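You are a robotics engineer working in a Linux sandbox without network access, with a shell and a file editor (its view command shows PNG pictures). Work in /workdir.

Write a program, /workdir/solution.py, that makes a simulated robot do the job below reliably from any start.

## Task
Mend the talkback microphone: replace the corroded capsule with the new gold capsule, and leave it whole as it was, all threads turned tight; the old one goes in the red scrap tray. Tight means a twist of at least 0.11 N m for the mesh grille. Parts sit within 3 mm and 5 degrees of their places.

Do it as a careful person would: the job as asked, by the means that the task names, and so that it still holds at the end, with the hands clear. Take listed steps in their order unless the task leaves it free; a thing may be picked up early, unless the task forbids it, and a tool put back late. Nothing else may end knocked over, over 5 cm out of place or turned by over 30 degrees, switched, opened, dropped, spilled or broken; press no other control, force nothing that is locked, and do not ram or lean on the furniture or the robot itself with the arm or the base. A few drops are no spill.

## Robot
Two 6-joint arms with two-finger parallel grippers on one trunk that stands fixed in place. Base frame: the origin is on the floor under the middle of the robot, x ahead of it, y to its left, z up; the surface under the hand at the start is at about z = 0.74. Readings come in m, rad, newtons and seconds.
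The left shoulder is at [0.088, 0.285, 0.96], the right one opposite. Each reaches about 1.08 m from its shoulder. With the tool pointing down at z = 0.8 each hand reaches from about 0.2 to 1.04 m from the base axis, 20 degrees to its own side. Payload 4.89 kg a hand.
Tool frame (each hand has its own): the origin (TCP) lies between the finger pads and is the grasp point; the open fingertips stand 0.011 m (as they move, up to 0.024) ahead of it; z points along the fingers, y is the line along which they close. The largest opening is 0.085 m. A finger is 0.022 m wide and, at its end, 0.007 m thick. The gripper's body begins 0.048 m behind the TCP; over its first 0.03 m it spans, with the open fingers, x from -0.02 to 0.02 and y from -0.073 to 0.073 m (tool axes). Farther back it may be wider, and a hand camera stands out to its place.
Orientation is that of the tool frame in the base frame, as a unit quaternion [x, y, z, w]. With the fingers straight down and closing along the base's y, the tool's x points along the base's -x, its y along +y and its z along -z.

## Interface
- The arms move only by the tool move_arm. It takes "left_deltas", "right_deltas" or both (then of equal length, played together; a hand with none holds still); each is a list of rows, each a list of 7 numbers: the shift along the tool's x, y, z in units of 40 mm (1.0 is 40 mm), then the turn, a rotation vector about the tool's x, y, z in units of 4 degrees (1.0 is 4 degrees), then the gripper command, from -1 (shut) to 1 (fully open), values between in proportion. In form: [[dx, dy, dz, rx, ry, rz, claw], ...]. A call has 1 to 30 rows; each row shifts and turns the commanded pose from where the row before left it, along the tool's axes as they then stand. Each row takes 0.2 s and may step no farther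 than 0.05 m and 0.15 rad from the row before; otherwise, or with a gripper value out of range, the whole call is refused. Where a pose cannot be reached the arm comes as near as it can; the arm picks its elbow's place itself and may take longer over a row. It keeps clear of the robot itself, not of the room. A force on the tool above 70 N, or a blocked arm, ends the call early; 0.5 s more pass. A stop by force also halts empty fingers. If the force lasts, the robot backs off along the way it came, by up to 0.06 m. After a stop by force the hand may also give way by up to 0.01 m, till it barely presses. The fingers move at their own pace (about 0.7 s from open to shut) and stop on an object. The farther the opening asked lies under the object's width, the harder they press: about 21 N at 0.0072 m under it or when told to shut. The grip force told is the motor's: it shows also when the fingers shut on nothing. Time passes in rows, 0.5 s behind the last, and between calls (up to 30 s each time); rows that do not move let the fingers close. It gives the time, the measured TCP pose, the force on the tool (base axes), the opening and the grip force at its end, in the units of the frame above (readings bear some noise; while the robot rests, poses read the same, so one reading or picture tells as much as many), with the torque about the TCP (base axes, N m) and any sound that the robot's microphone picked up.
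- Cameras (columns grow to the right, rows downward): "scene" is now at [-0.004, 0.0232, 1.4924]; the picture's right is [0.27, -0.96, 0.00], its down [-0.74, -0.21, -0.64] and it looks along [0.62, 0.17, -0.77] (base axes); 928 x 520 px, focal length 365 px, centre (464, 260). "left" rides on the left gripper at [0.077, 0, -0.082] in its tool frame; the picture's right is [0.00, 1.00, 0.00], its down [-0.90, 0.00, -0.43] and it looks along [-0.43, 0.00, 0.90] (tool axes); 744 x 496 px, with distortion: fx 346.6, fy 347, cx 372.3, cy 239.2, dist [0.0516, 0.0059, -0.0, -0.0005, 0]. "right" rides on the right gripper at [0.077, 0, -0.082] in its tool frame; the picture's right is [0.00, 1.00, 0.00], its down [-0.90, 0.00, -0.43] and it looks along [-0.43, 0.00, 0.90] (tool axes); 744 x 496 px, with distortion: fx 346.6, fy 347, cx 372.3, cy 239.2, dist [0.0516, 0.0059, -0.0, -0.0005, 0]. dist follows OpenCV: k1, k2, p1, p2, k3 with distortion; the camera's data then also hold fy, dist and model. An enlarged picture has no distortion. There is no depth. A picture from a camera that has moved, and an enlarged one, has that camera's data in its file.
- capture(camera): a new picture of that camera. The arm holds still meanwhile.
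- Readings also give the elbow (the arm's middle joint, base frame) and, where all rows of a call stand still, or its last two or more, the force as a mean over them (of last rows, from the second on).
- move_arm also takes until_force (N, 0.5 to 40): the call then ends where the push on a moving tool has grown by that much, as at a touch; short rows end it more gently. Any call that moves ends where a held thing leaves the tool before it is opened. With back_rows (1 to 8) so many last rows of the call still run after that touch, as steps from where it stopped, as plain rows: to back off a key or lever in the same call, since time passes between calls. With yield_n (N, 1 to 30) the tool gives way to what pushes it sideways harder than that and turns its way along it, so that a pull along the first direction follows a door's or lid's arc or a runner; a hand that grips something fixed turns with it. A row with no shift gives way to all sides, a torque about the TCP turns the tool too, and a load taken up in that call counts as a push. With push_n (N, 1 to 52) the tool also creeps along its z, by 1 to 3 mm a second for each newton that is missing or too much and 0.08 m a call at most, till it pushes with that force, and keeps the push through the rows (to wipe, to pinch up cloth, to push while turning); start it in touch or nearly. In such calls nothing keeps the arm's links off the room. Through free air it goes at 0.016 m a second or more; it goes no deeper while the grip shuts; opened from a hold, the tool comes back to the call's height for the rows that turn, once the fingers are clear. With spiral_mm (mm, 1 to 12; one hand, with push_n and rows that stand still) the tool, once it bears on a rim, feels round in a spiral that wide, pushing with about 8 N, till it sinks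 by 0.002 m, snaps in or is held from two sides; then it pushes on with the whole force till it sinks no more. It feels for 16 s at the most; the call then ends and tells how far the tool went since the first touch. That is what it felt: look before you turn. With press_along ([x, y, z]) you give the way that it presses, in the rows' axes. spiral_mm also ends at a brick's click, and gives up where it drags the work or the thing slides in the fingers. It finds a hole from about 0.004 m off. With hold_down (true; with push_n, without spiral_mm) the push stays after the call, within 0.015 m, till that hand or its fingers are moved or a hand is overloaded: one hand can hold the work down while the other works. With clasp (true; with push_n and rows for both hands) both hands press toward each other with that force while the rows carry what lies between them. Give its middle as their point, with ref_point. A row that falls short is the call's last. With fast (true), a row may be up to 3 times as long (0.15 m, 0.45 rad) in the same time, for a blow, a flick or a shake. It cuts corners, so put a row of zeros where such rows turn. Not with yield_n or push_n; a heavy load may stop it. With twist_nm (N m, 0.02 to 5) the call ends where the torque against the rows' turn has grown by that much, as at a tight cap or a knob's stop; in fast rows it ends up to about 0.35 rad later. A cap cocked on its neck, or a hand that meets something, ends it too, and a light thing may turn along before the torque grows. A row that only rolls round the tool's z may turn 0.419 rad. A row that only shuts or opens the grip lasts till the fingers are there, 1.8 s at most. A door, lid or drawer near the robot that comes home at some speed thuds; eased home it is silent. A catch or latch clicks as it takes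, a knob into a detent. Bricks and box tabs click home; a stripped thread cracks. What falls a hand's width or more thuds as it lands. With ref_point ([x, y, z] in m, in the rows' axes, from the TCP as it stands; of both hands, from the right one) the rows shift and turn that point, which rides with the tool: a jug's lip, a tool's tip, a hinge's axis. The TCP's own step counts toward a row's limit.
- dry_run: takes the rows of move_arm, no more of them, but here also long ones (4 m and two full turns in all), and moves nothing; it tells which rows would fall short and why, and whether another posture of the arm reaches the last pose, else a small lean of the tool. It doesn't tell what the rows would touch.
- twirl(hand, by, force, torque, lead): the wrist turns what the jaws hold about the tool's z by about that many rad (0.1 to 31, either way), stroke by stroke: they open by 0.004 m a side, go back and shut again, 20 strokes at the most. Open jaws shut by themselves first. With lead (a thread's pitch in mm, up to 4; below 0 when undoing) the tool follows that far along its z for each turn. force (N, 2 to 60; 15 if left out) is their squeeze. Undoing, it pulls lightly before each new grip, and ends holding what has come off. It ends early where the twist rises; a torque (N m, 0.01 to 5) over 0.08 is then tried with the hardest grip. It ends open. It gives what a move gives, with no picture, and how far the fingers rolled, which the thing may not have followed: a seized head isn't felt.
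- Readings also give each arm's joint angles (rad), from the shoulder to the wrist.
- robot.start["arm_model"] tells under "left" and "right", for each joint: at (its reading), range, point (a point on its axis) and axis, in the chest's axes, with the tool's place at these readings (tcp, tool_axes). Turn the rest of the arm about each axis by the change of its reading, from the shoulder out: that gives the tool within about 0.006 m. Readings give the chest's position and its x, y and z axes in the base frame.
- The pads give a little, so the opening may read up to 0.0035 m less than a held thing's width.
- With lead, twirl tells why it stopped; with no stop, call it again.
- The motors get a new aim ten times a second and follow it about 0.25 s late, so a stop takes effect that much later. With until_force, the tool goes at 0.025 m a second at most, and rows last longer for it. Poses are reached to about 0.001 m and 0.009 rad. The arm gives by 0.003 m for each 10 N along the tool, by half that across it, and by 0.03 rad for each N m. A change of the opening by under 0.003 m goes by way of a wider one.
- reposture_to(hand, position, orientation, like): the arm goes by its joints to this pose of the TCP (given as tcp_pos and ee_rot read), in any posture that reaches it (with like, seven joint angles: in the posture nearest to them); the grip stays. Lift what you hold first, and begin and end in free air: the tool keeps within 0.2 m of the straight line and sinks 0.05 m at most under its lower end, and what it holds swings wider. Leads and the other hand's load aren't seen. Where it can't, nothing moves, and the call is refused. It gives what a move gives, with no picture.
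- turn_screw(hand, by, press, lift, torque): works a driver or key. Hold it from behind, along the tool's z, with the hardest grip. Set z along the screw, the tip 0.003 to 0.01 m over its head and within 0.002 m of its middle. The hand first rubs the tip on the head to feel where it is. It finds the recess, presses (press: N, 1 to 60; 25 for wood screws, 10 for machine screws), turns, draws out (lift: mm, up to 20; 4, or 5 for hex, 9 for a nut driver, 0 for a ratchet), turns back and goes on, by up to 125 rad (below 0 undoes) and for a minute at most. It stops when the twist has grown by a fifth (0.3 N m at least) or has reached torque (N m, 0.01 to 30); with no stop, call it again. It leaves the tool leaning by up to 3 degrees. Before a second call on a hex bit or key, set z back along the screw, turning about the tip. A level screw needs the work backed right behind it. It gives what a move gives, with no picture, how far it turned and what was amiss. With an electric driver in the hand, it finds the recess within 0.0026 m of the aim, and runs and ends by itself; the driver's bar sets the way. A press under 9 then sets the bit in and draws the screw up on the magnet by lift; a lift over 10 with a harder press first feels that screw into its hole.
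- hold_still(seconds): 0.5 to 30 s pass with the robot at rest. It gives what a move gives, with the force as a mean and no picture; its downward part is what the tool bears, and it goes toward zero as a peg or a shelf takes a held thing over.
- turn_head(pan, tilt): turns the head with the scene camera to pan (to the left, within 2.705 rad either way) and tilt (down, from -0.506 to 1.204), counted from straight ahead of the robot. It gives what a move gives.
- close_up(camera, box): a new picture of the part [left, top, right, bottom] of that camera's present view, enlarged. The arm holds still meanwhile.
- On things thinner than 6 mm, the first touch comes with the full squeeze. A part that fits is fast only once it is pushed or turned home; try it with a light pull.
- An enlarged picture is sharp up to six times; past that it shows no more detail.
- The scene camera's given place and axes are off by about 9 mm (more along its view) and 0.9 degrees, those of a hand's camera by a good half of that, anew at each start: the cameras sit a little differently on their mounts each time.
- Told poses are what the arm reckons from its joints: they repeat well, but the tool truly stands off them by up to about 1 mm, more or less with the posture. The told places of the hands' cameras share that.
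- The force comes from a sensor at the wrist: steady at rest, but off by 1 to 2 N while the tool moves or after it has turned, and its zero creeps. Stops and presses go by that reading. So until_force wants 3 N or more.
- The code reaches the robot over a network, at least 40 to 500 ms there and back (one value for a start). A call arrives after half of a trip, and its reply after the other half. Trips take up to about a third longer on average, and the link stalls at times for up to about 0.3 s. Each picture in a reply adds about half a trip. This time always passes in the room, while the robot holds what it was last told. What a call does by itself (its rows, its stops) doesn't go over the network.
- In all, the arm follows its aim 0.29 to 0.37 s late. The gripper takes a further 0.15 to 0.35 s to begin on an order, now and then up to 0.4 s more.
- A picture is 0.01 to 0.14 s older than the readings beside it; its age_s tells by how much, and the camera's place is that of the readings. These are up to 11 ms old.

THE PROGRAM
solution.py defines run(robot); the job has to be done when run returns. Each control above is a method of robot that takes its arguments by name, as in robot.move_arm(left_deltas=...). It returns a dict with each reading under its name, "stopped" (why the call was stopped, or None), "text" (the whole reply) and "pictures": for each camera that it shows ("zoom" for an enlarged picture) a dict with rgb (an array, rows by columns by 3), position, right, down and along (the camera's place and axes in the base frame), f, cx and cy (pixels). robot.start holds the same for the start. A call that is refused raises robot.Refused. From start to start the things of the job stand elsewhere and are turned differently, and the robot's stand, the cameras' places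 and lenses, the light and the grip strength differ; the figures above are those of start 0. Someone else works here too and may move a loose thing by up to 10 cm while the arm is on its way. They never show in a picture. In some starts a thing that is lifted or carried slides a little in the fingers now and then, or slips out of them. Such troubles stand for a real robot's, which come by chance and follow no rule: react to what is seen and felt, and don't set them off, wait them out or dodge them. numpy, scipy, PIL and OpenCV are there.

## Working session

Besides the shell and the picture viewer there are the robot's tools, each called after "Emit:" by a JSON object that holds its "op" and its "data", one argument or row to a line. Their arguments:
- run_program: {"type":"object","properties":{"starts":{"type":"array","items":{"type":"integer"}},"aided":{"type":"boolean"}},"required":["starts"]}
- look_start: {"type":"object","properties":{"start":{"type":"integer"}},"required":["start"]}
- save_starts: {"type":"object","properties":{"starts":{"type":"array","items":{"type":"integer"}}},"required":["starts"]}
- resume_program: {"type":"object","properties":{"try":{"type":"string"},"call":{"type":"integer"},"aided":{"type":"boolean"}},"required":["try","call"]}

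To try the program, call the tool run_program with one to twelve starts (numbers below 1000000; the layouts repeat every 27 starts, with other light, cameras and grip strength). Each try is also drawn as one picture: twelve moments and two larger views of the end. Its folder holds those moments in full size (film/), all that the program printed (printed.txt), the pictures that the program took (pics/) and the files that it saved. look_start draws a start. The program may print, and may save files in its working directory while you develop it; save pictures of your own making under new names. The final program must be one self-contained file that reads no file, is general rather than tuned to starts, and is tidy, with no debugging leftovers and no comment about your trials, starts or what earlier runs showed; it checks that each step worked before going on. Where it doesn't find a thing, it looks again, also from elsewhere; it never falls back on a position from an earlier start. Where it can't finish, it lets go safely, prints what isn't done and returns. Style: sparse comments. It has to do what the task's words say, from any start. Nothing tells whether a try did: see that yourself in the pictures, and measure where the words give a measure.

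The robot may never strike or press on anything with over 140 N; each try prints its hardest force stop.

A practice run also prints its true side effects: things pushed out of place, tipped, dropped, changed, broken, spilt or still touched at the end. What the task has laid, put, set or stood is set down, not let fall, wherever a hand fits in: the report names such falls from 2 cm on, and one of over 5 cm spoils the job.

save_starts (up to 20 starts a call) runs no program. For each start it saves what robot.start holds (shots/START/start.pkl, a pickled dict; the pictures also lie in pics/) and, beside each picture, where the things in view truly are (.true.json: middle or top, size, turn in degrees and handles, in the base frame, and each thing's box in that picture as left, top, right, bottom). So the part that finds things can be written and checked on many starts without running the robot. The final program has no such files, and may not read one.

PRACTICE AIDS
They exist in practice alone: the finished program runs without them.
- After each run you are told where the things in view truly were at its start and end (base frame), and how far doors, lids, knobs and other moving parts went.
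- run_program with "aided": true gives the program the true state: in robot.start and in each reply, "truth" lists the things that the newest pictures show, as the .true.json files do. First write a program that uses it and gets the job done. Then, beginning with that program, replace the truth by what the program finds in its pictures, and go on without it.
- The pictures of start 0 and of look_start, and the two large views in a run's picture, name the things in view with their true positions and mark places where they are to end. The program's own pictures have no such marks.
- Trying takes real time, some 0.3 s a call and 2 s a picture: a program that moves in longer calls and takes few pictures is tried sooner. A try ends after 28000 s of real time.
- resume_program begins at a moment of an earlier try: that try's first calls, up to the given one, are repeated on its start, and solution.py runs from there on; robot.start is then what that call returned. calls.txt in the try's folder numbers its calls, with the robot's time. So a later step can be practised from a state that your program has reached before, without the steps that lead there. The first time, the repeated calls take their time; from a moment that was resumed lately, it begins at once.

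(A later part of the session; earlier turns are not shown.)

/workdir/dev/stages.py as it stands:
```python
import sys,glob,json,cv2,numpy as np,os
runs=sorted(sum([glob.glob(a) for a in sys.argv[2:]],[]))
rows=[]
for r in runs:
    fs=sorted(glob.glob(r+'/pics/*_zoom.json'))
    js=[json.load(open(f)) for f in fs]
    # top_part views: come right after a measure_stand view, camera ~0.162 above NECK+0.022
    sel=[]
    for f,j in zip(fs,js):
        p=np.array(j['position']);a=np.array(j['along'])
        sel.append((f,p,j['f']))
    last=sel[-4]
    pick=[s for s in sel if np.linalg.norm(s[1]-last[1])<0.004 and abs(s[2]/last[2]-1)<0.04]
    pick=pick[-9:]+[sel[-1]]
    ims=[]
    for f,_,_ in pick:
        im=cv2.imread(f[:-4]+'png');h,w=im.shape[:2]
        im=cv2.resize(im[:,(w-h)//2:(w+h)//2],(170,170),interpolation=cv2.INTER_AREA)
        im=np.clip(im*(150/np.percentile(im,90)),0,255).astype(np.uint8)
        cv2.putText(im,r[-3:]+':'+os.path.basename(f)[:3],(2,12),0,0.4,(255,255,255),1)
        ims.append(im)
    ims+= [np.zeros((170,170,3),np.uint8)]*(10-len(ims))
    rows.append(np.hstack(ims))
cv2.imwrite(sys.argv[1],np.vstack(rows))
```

View /workdir/v/st1.png

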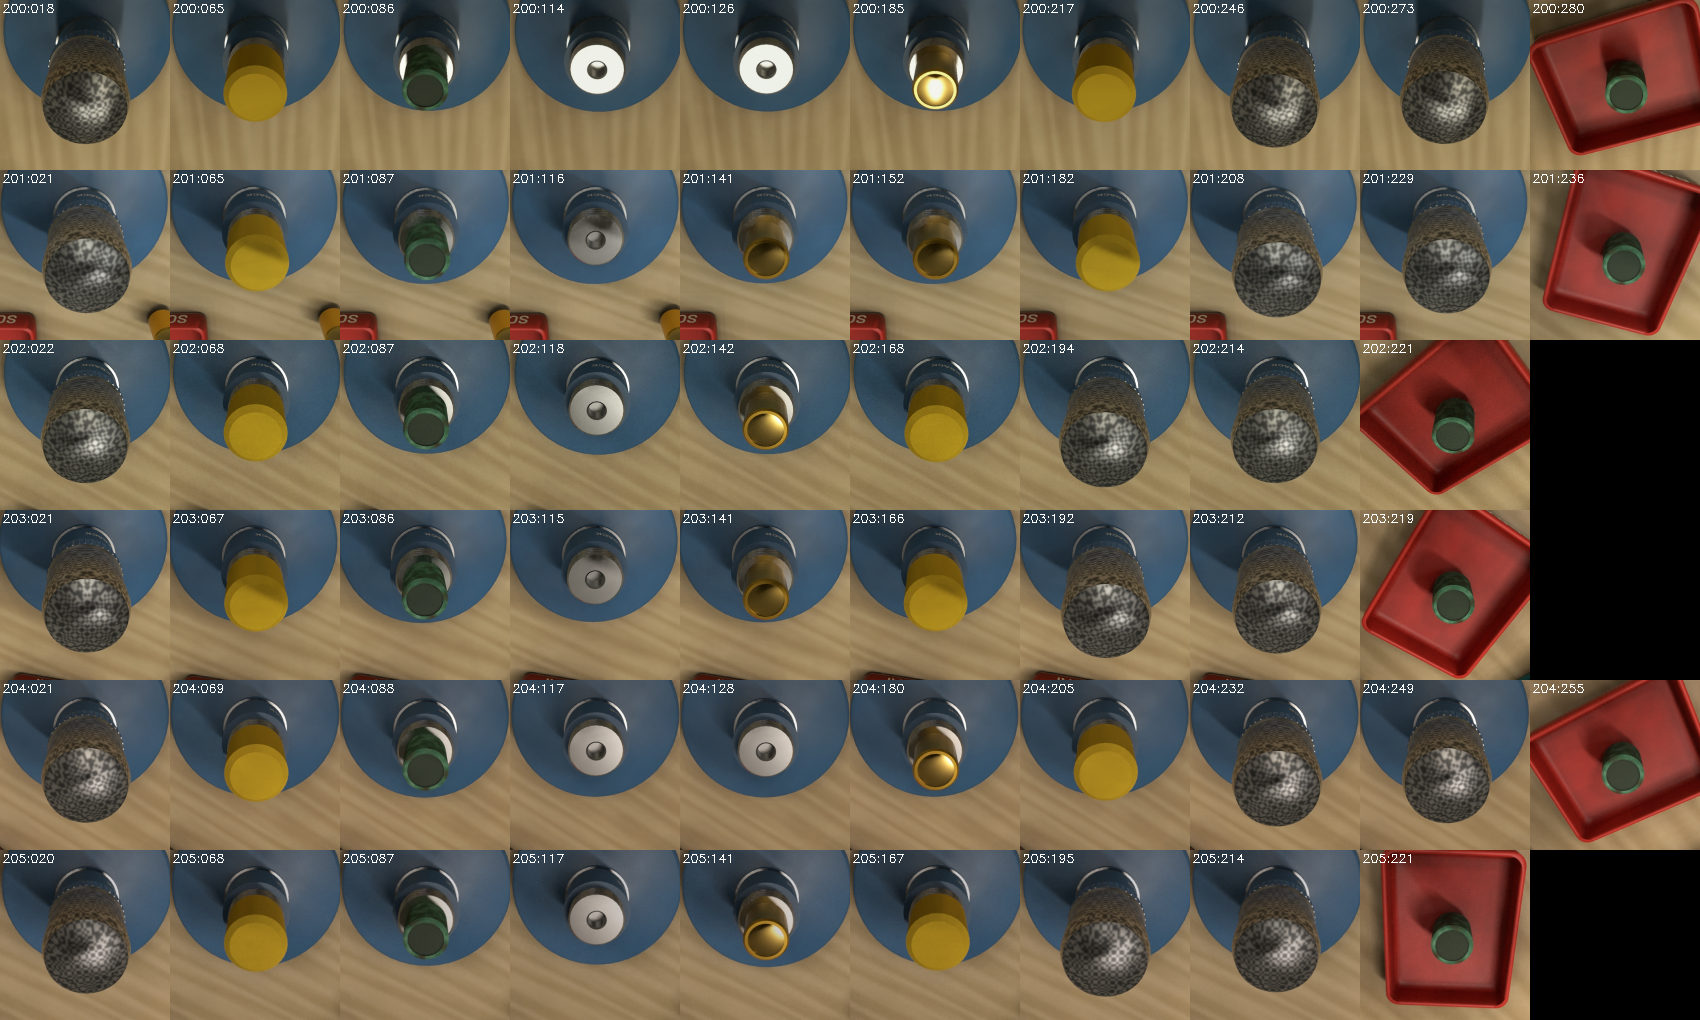

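View /workdir/v/st2.png

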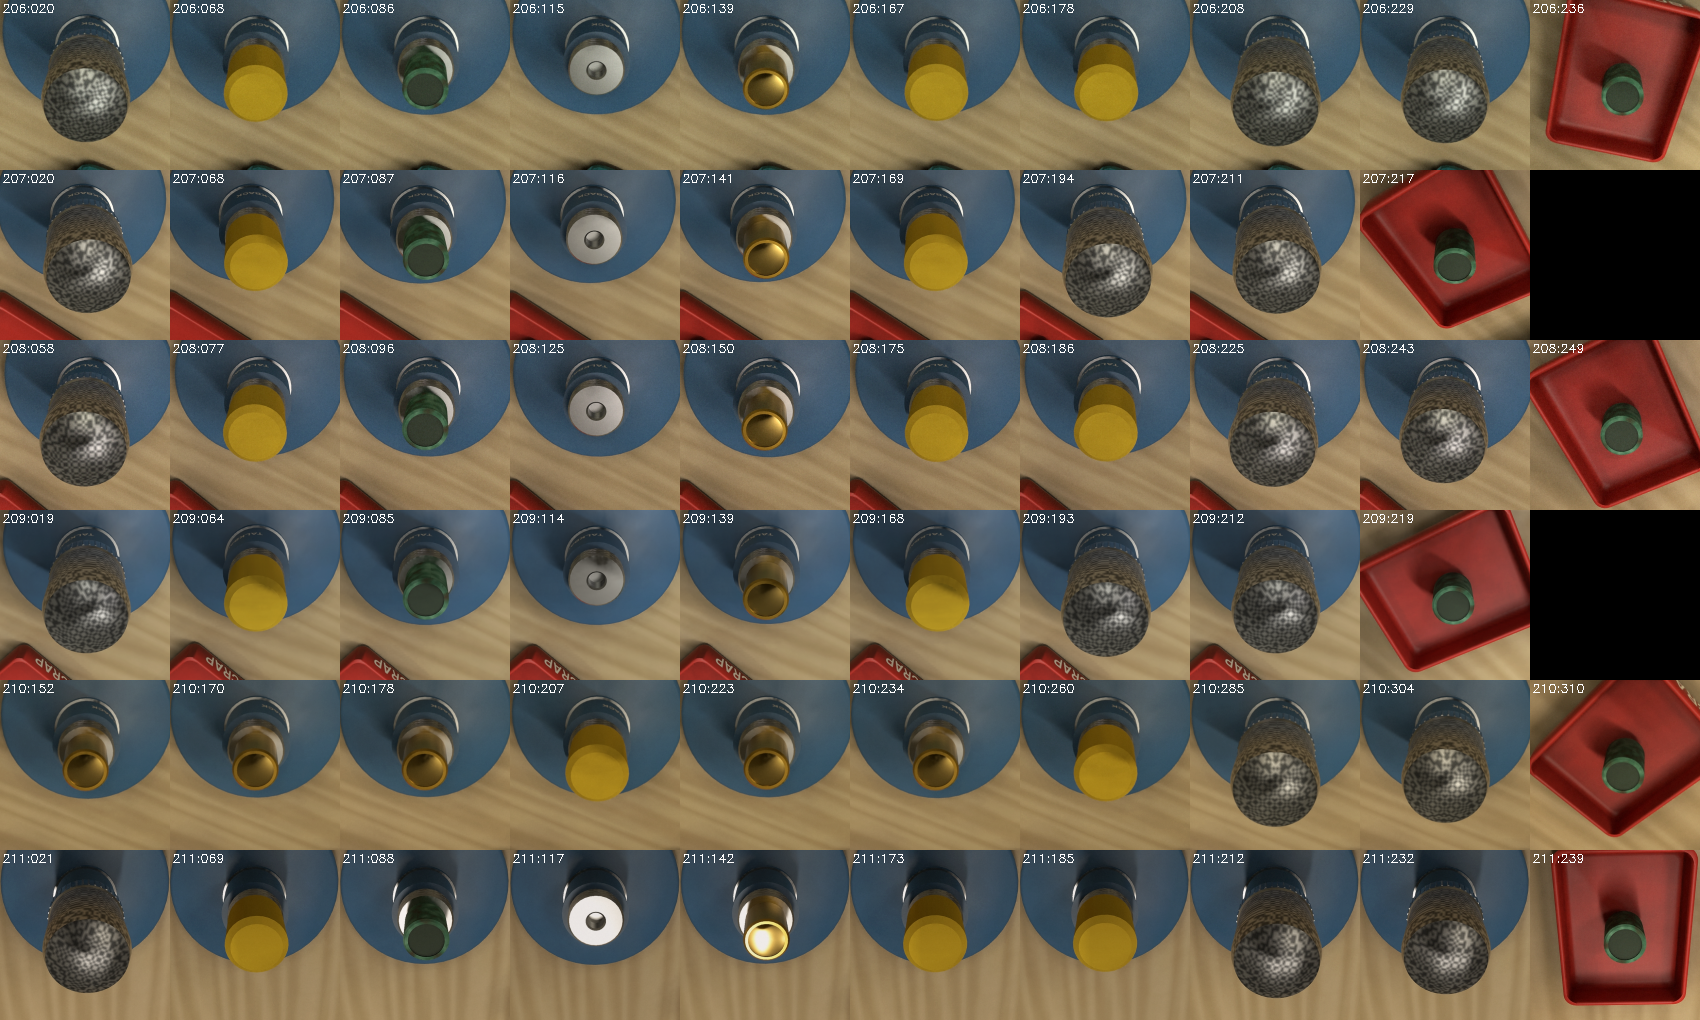

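Emit:
{"op": "run_program", "data": {
  "starts": [212,213,214,215,216,217,218,219,220,221,222,223]
}}

```text
start 212: the program ran to its end; ended at 613 s after 233 calls; force stops 0; side effects: none; picture: runs/040_start212/film.png
truly, at the start (base frame, m): talkback microphone middle [0.688, 0.085, 0.774], turned -86.0 degrees; gold capsule middle [0.747, -0.103, 0.757], turned 72.0 degrees; mesh grille middle [0.688, 0.085, 0.828], turned -86.0 degrees; red scrap tray top [0.865, -0.061, 0.744], turned -106.0 degrees; capsule holder middle [0.598, -0.067, 0.748], turned -135.0 degrees
truly, at the end (base frame, m): talkback microphone middle [0.688, 0.086, 0.774], turned -86.0 degrees; gold capsule middle [0.688, 0.086, 0.817], turned -123.0 degrees; mesh grille middle [0.688, 0.086, 0.828], turned -77.0 degrees; corroded capsule middle [0.866, -0.061, 0.761], turned -116.0 degrees; red scrap tray top [0.865, -0.061, 0.744], turned -106.0 degrees
Setback: the gold capsule is no longer where it was.
The microphone is mended.

start 213: the program ran to its end; ended at 449 s after 181 calls; force stops 0; side effects: none; picture: runs/040_start213/film.png
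truly, at the start (base frame, m): talkback microphone middle [0.611, 0.169, 0.774], turned -133.0 degrees; gold capsule middle [0.54, -0.02, 0.757], turned 34.0 degrees; mesh grille middle [0.611, 0.169, 0.828], turned -133.0 degrees; red scrap tray top [0.724, 0.044, 0.744], turned -144.0 degrees; microphone leaflet middle [0.824, -0.174, 0.873], turned -138.0 degrees; capsule holder middle [0.527, 0.074, 0.748], turned -135.0 degrees; red scrap tray middle [0.724, 0.044, 0.752], turned -144.0 degrees; folded teal t-shirt middle [0.909, 0.24, 0.771], turned -134.0 degrees; folded teal t-shirt middle [0.91, 0.243, 0.75], turned -136.0 degrees
truly, at the end (base frame, m): talkback microphone middle [0.61, 0.169, 0.774], turned -137.0 degrees; mesh grille middle [0.61, 0.169, 0.828], turned -131.0 degrees; corroded capsule middle [0.724, 0.043, 0.761], turned -133.0 degrees; red scrap tray top [0.724, 0.044, 0.744], turned -144.0 degrees
The microphone is mended.

start 214: the program ran to its end; ended at 461 s after 190 calls; force stops 0; side effects: none; picture: runs/040_start214/film.png
truly, at the start (base frame, m): talkback microphone middle [0.682, 0.107, 0.774], turned -76.0 degrees; gold capsule middle [0.785, -0.083, 0.757], turned 54.0 degrees; mesh grille middle [0.682, 0.107, 0.828], turned -76.0 degrees; red scrap tray top [0.882, -0.035, 0.744], turned -108.0 degrees; capsule holder middle [0.633, -0.032, 0.748], turned -135.0 degrees
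truly, at the end (base frame, m): talkback microphone middle [0.681, 0.107, 0.774], turned -76.0 degrees; gold capsule middle [0.681, 0.107, 0.817], turned 68.0 degrees; mesh grille middle [0.681, 0.107, 0.828], turned -69.0 degrees; corroded capsule middle [0.882, -0.035, 0.761], turned -106.0 degrees; red scrap tray top [0.882, -0.035, 0.744], turned -108.0 degrees
The microphone is mended.

start 215: the program ran to its end; ended at 513 s after 203 calls; force stops 0; side effects: none; picture: runs/040_start215/film.png
truly, at the start (base frame, m): talkback microphone middle [0.693, 0.229, 0.774], turned -123.0 degrees; gold capsule middle [0.734, 0.109, 0.757], turned -140.0 degrees; mesh grille middle [0.693, 0.229, 0.828], turned -123.0 degrees; red scrap tray top [0.774, 0.002, 0.744], turned -152.0 degrees; capsule holder middle [0.598, 0.004, 0.748], turned -135.0 degrees; red scrap tray middle [0.774, 0.002, 0.752], turned -152.0 degrees; microphone leaflet middle [0.89, -0.258, 0.873], turned -139.0 degrees
truly, at the end (base frame, m): talkback microphone middle [0.692, 0.229, 0.774], turned -126.0 degrees; gold capsule middle [0.692, 0.229, 0.817], turned -127.0 degrees; mesh grille middle [0.692, 0.229, 0.828], turned -120.0 degrees; corroded capsule middle [0.773, 0.002, 0.761], turned -138.0 degrees; red scrap tray top [0.774, 0.002, 0.744], turned -152.0 degrees
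Setback: the mesh grille is no longer where it was.
The microphone is mended.

start 216: the program ran to its end; ended at 419 s after 181 calls; force stops 0; side effects: none; picture: runs/040_start216/film.png
truly, at the start (base frame, m): talkback microphone middle [0.644, 0.215, 0.774], turned -141.0 degrees; gold capsule middle [0.502, 0.062, 0.757], turned 114.0 degrees; mesh grille middle [0.644, 0.215, 0.828], turned -141.0 degrees; red scrap tray top [0.713, 0.069, 0.744], turned 37.0 degrees; capsule holder middle [0.562, 0.039, 0.748], turned -135.0 degrees; microphone leaflet middle [0.811, -0.158, 0.873], turned -135.0 degrees; red scrap tray middle [0.713, 0.069, 0.752], turned 37.0 degrees
truly, at the end (base frame, m): talkback microphone middle [0.643, 0.215, 0.774], turned -142.0 degrees; mesh grille middle [0.643, 0.215, 0.828], turned -89.0 degrees; corroded capsule middle [0.714, 0.069, 0.761], turned -157.0 degrees; red scrap tray top [0.714, 0.069, 0.744], turned 37.0 degrees
The microphone is mended.

start 217: the program ran to its end; ended at 596 s after 253 calls; force stops 0; side effects: none; picture: runs/040_start217/film.png
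truly, at the start (base frame, m): talkback microphone middle [0.714, 0.061, 0.774], turned -153.0 degrees; gold capsule middle [0.915, -0.073, 0.757], turned 16.0 degrees; mesh grille middle [0.714, 0.061, 0.828], turned -153.0 degrees; red scrap tray top [0.749, -0.167, 0.744], turned -122.0 degrees; microphone leaflet middle [0.929, -0.356, 0.873], turned -134.0 degrees; red scrap tray middle [0.749, -0.167, 0.752], turned -122.0 degrees; capsule holder middle [0.633, -0.103, 0.748], turned -135.0 degrees
truly, at the end (base frame, m): talkback microphone middle [0.714, 0.061, 0.774], turned -153.0 degrees; mesh grille middle [0.714, 0.061, 0.828], turned -149.0 degrees; corroded capsule middle [0.75, -0.167, 0.761], turned -138.0 degrees; red scrap tray top [0.749, -0.167, 0.744], turned -122.0 degrees
Setback: the mesh grille is not in the fingers.
Setback: the mesh grille is not in the fingers.
The microphone is mended.

start 218: the program ran to its end; ended at 432 s after 181 calls; force stops 0; side effects: none; picture: runs/040_start218/film.png
truly, at the start (base frame, m): talkback microphone middle [0.78, 0.122, 0.774], turned -73.0 degrees; gold capsule middle [0.914, -0.109, 0.757], turned -86.0 degrees; mesh grille middle [0.78, 0.122, 0.828], turned -73.0 degrees; red scrap tray top [0.969, 0.101, 0.744], turned -149.0 degrees; folded teal t-shirt middle [1.023, 0.362, 0.771], turned -89.0 degrees; folded teal t-shirt middle [1.021, 0.365, 0.75], turned -91.0 degrees; red scrap tray middle [0.969, 0.101, 0.752], turned -149.0 degrees
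truly, at the end (base frame, m): talkback microphone middle [0.78, 0.122, 0.774], turned -76.0 degrees; gold capsule middle [0.78, 0.122, 0.817], turned -89.0 degrees; mesh grille middle [0.78, 0.122, 0.828], turned -73.0 degrees; corroded capsule middle [0.97, 0.1, 0.761], turned -88.0 degrees; red scrap tray top [0.97, 0.101, 0.744], turned -149.0 degrees
The microphone is mended.

start 219: the program ran to its end; ended at 445 s after 181 calls; force stops 0; side effects: none; picture: runs/040_start219/film.png
truly, at the start (base frame, m): talkback microphone middle [0.713, 0.161, 0.774], turned -100.0 degrees; gold capsule middle [0.644, -0.082, 0.757], turned -66.0 degrees; mesh grille middle [0.713, 0.161, 0.828], turned -100.0 degrees; red scrap tray top [0.883, 0.053, 0.744], turned -120.0 degrees; capsule holder middle [0.598, 0.074, 0.748], turned -135.0 degrees; folded teal t-shirt middle [0.979, 0.24, 0.771], turned -134.0 degrees; folded teal t-shirt middle [0.98, 0.243, 0.75], turned -136.0 degrees; red scrap tray middle [0.883, 0.053, 0.752], turned -120.0 degrees
truly, at the end (base frame, m): talkback microphone middle [0.713, 0.161, 0.774], turned -101.0 degrees; mesh grille middle [0.713, 0.161, 0.828], turned -98.0 degrees; corroded capsule middle [0.883, 0.055, 0.761], turned -85.0 degrees; red scrap tray top [0.883, 0.053, 0.744], turned -120.0 degrees
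The microphone is mended.

start 220: the program ran to its end; ended at 487 s after 208 calls; force stops 0; side effects: none; picture: runs/040_start220/film.png
truly, at the start (base frame, m): talkback microphone middle [0.673, 0.173, 0.774], turned -138.0 degrees; gold capsule middle [0.58, -0.097, 0.757], turned -107.0 degrees; mesh grille middle [0.673, 0.173, 0.828], turned -138.0 degrees; red scrap tray top [0.797, 0.042, 0.744], turned -132.0 degrees; microphone leaflet middle [0.867, -0.147, 0.873], turned -137.0 degrees; capsule holder middle [0.562, 0.11, 0.748], turned -135.0 degrees; red scrap tray middle [0.797, 0.042, 0.752], turned -132.0 degrees
truly, at the end (base frame, m): talkback microphone middle [0.672, 0.173, 0.774], turned -139.0 degrees; foam liner middle [0.672, 0.174, 0.825], turned -133.0 degrees; mesh grille middle [0.672, 0.173, 0.828], turned -132.0 degrees; corroded capsule middle [0.798, 0.042, 0.761], turned -137.0 degrees; red scrap tray top [0.797, 0.042, 0.744], turned -132.0 degrees
Setback: the mesh grille is no longer where it was.
The microphone is mended.

start 221: the program ran to its end; ended at 507 s after 216 calls; force stops 0; side effects: none; picture: runs/040_start221/film.png
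truly, at the start (base frame, m): talkback microphone middle [0.697, 0.161, 0.774], turned -160.0 degrees; gold capsule middle [0.709, -0.047, 0.757], turned 97.0 degrees; mesh grille middle [0.697, 0.161, 0.828], turned -160.0 degrees; red scrap tray top [0.871, -0.06, 0.744], turned -146.0 degrees; capsule holder middle [0.598, -0.067, 0.748], turned -135.0 degrees; microphone leaflet middle [0.881, -0.316, 0.873], turned -132.0 degrees; red scrap tray middle [0.871, -0.06, 0.752], turned -146.0 degrees
truly, at the end (base frame, m): talkback microphone middle [0.697, 0.161, 0.774], turned -160.0 degrees; foam liner middle [0.697, 0.162, 0.825], turned -159.0 degrees; gold capsule middle [0.697, 0.161, 0.817], turned 124.0 degrees; mesh grille middle [0.697, 0.161, 0.828], turned -157.0 degrees; corroded capsule middle [0.872, -0.06, 0.761], turned -174.0 degrees; red scrap tray top [0.871, -0.06, 0.744], turned -146.0 degrees
Setback: the gold capsule is no longer where it was.
The microphone is mended.

start 222: the program ran to its end; ended at 456 s after 191 calls; force stops 0; side effects: none; picture: runs/040_start222/film.png
truly, at the start (base frame, m): talkback microphone middle [0.702, 0.149, 0.774], turned -140.0 degrees; gold capsule middle [0.729, -0.063, 0.757], turned 162.0 degrees; mesh grille middle [0.702, 0.149, 0.828], turned -140.0 degrees; red scrap tray top [0.805, 0.027, 0.744], turned 70.0 degrees; capsule holder middle [0.633, -0.032, 0.748], turned -135.0 degrees; microphone leaflet middle [0.891, -0.235, 0.873], turned -138.0 degrees; red scrap tray middle [0.805, 0.027, 0.752], turned 70.0 degrees
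truly, at the end (base frame, m): talkback microphone middle [0.701, 0.149, 0.774], turned -140.0 degrees; mesh grille middle [0.701, 0.149, 0.828], turned -131.0 degrees; corroded capsule middle [0.805, 0.026, 0.761], turned -96.0 degrees; red scrap tray top [0.806, 0.027, 0.744], turned 70.0 degrees
The microphone is mended.

start 223: the program ran to its end; ended at 446 s after 181 calls; force stops 0; side effects: none; picture: runs/040_start223/film.png
truly, at the start (base frame, m): talkback microphone middle [0.646, 0.158, 0.774], turned -119.0 degrees; gold capsule middle [0.623, -0.074, 0.757], turned -5.0 degrees; mesh grille middle [0.646, 0.158, 0.828], turned -119.0 degrees; red scrap tray top [0.786, 0.001, 0.744], turned -132.0 degrees; capsule holder middle [0.562, 0.039, 0.748], turned -135.0 degrees; microphone leaflet middle [0.855, -0.215, 0.873], turned -137.0 degrees; red scrap tray middle [0.786, 0.001, 0.752], turned -132.0 degrees
truly, at the end (base frame, m): talkback microphone middle [0.646, 0.158, 0.774], turned -118.0 degrees; gold capsule middle [0.646, 0.158, 0.817], turned 10.0 degrees; mesh grille middle [0.646, 0.158, 0.828], turned -110.0 degrees; corroded capsule middle [0.787, 0.0, 0.761], turned -118.0 degrees; red scrap tray top [0.786, 0.001, 0.744], turned -132.0 degrees
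The microphone is mended.
```

```bash
cd /workdir && python3 dev/stages.py v/st1.png 'runs/040_start21[2-7]' && python3 dev/stages.py v/st2.png 'runs/040_start21[89]' 'runs/040_start22?'
```

```text
(no output)
```

View /workdir/v/st1.png

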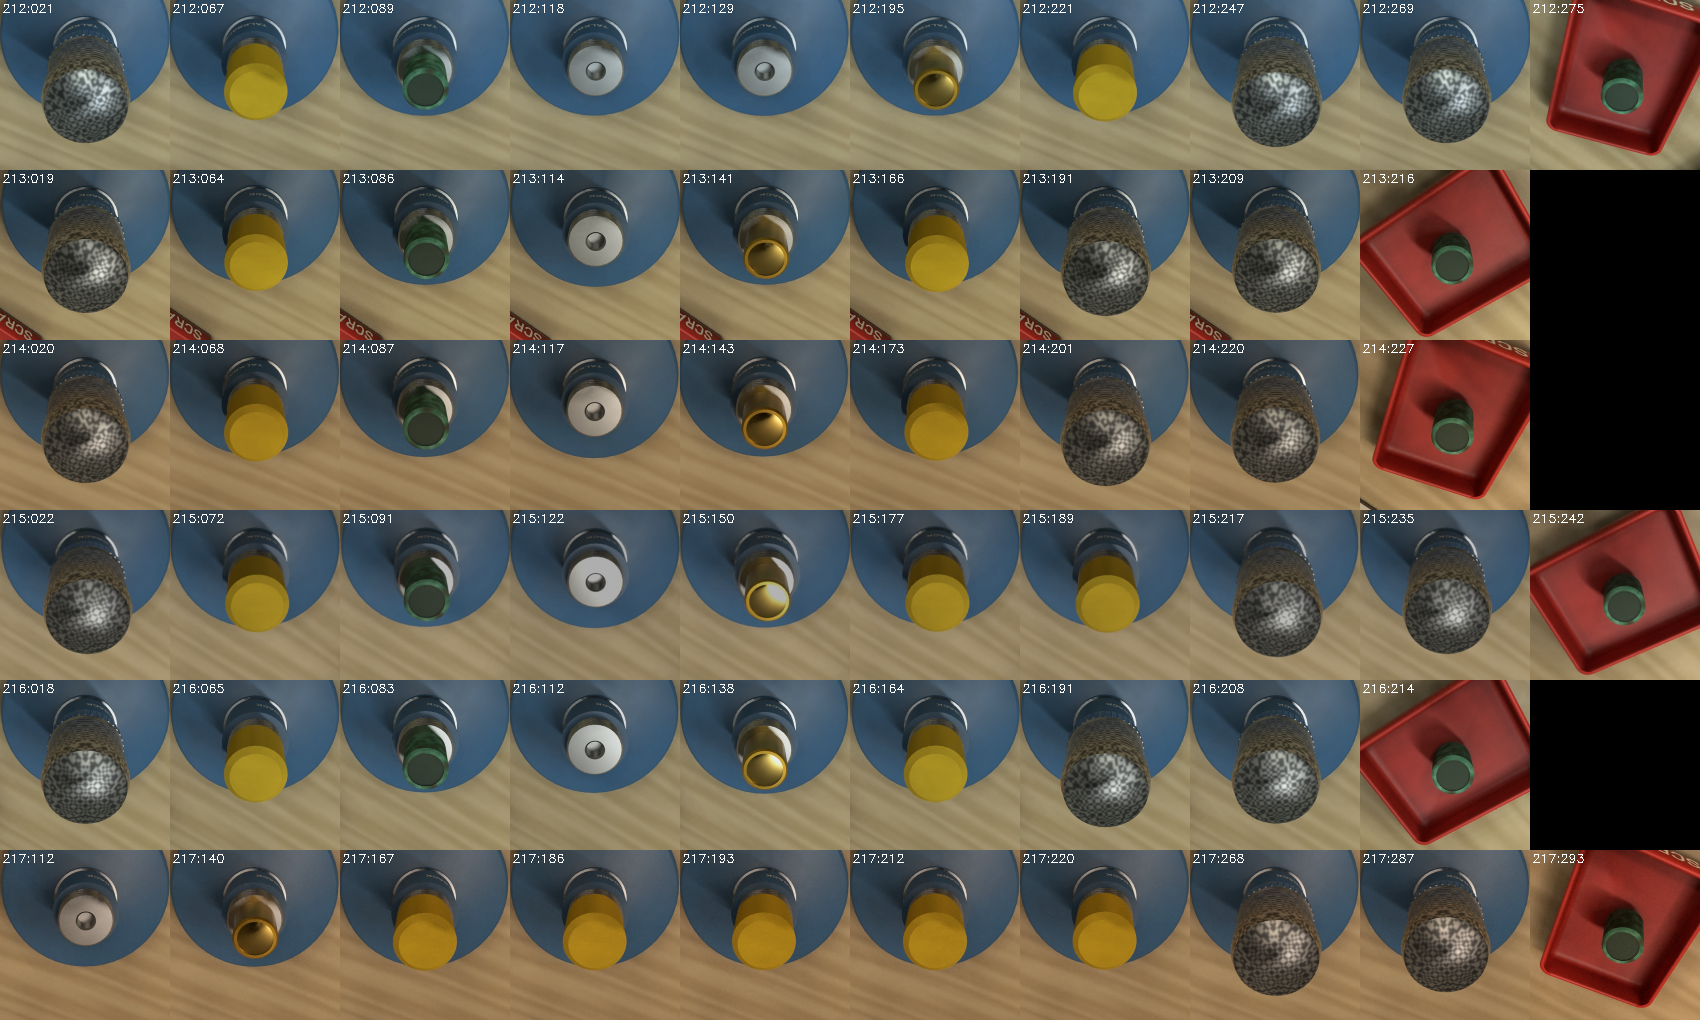

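View /workdir/v/st2.png

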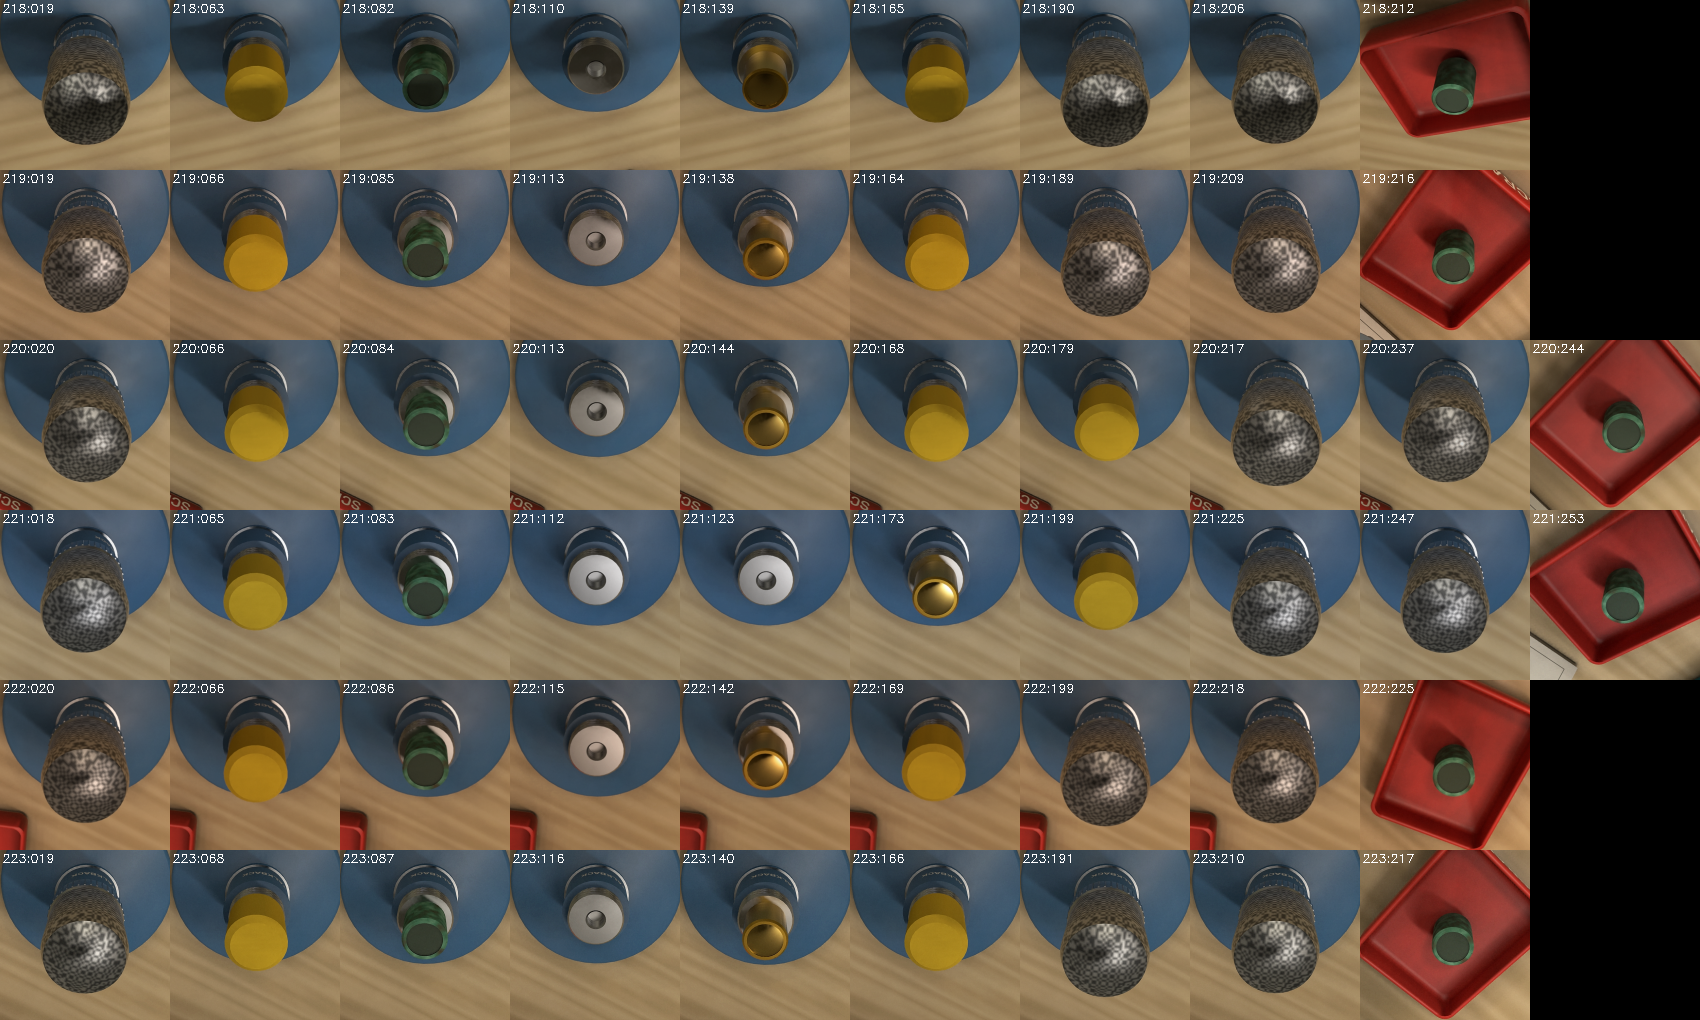

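Emit:
{"op": "run_program", "data": {
  "starts": [224,225,226]
}}

```text
start 224: the program ran to its end; ended at 470 s after 190 calls; force stops 0; side effects: none; picture: runs/041_start224/film.png
truly, at the start (base frame, m): talkback microphone middle [0.699, 0.155, 0.774], turned -135.0 degrees; gold capsule middle [0.604, -0.013, 0.757], turned -106.0 degrees; mesh grille middle [0.699, 0.155, 0.828], turned -135.0 degrees; red scrap tray top [0.824, 0.052, 0.744], turned -157.0 degrees; capsule holder middle [0.562, 0.039, 0.748], turned -135.0 degrees; microphone leaflet middle [0.863, -0.217, 0.873], turned -140.0 degrees; folded teal t-shirt middle [0.944, 0.204, 0.771], turned -134.0 degrees
truly, at the end (base frame, m): talkback microphone middle [0.698, 0.155, 0.774], turned -136.0 degrees; gold capsule middle [0.698, 0.155, 0.817], turned -91.0 degrees; mesh grille middle [0.698, 0.155, 0.828], turned -129.0 degrees; corroded capsule middle [0.825, 0.053, 0.761], turned -135.0 degrees; red scrap tray top [0.824, 0.052, 0.744], turned -157.0 degrees
The microphone is mended.

start 225: the program ran to its end; ended at 448 s after 192 calls; force stops 0; side effects: none; picture: runs/041_start225/film.png
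truly, at the start (base frame, m): talkback microphone middle [0.633, 0.158, 0.774], turned -117.0 degrees; gold capsule middle [0.865, -0.063, 0.757], turned -149.0 degrees; mesh grille middle [0.633, 0.158, 0.828], turned -117.0 degrees; red scrap tray top [0.837, 0.034, 0.744], turned -124.0 degrees; capsule holder middle [0.598, 0.004, 0.748], turned -135.0 degrees; microphone leaflet middle [0.902, -0.229, 0.873], turned -134.0 degrees; red scrap tray middle [0.837, 0.034, 0.752], turned -124.0 degrees
truly, at the end (base frame, m): talkback microphone middle [0.632, 0.158, 0.774], turned -118.0 degrees; gold capsule middle [0.632, 0.158, 0.817], turned -119.0 degrees; mesh grille middle [0.632, 0.158, 0.828], turned -96.0 degrees; corroded capsule middle [0.837, 0.034, 0.761], turned -177.0 degrees; red scrap tray top [0.837, 0.034, 0.744], turned -124.0 degrees
The microphone is mended.

start 226: the program ran to its end; ended at 445 s after 184 calls; force stops 0; side effects: none; picture: runs/041_start226/film.png
truly, at the start (base frame, m): talkback microphone middle [0.774, -0.003, 0.774], turned -122.0 degrees; gold capsule middle [0.516, 0.0, 0.757], turned 81.0 degrees; mesh grille middle [0.774, -0.003, 0.828], turned -122.0 degrees; red scrap tray top [0.857, -0.164, 0.744], turned -111.0 degrees; capsule holder middle [0.633, -0.103, 0.748], turned -135.0 degrees; microphone leaflet middle [0.951, -0.351, 0.873], turned -135.0 degrees; red scrap tray middle [0.857, -0.164, 0.752], turned -111.0 degrees
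truly, at the end (base frame, m): talkback microphone middle [0.772, -0.005, 0.774], turned -119.0 degrees; gold capsule middle [0.772, -0.005, 0.817], turned 68.0 degrees; mesh grille middle [0.772, -0.005, 0.828], turned -132.0 degrees; corroded capsule middle [0.857, -0.166, 0.761], turned -119.0 degrees; red scrap tray top [0.857, -0.164, 0.744], turned -111.0 degrees
The microphone is mended.
```

```bash
cd /workdir && python3 dev/stages.py v/st1.png 'runs/041_start*' && cat > dev/rng.py <<'EOF'
import sys,glob,cv2,numpy as np,os
rows=[]
for spec in sys.argv[2:]:
    r,a,b=spec.split(':')
    fs=[f for f in sorted(glob.glob(f'runs/*_start{r}/pics/*.png')) if int(a)<=int(os.path.basename(f)[:3])<=int(b)]
    if len(fs)>12: fs=fs[:12]
    ims=[]
    for f in fs:
        im=cv2.imread(f);h,w=im.shape[:2]
        im=cv2.resize(im[:,(w-h)//2:(w+h)//2],(150,150),interpolation=cv2.INTER_AREA)
        im=np.clip(im*(170/np.percentile(im,90)),0,255).astype(np.uint8)
        cv2.putText(im,r+':'+os.path.basename(f)[:3],(2,12),0,0.4,(255,255,255),1); ims.append(im)
    rows.append(np.hstack(ims+[np.zeros((150,150,3),np.uint8)]*(12-len(ims))))
cv2.imwrite(sys.argv[1],np.vstack(rows))
EOF
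python3 dev/rng.py v/st2.png 200:115:150 204:118:150 212:119:150 221:113:145 201:142:175 206:168:200 211:174:205 215:178:210 220:169:200 208:176:210 210:140:165
python3 dev/rng.py v/st3.png 208:20:80 210:153:200 210:195:240 217:168:200 217:194:230 217:221:270
```

```text
(no output)
```

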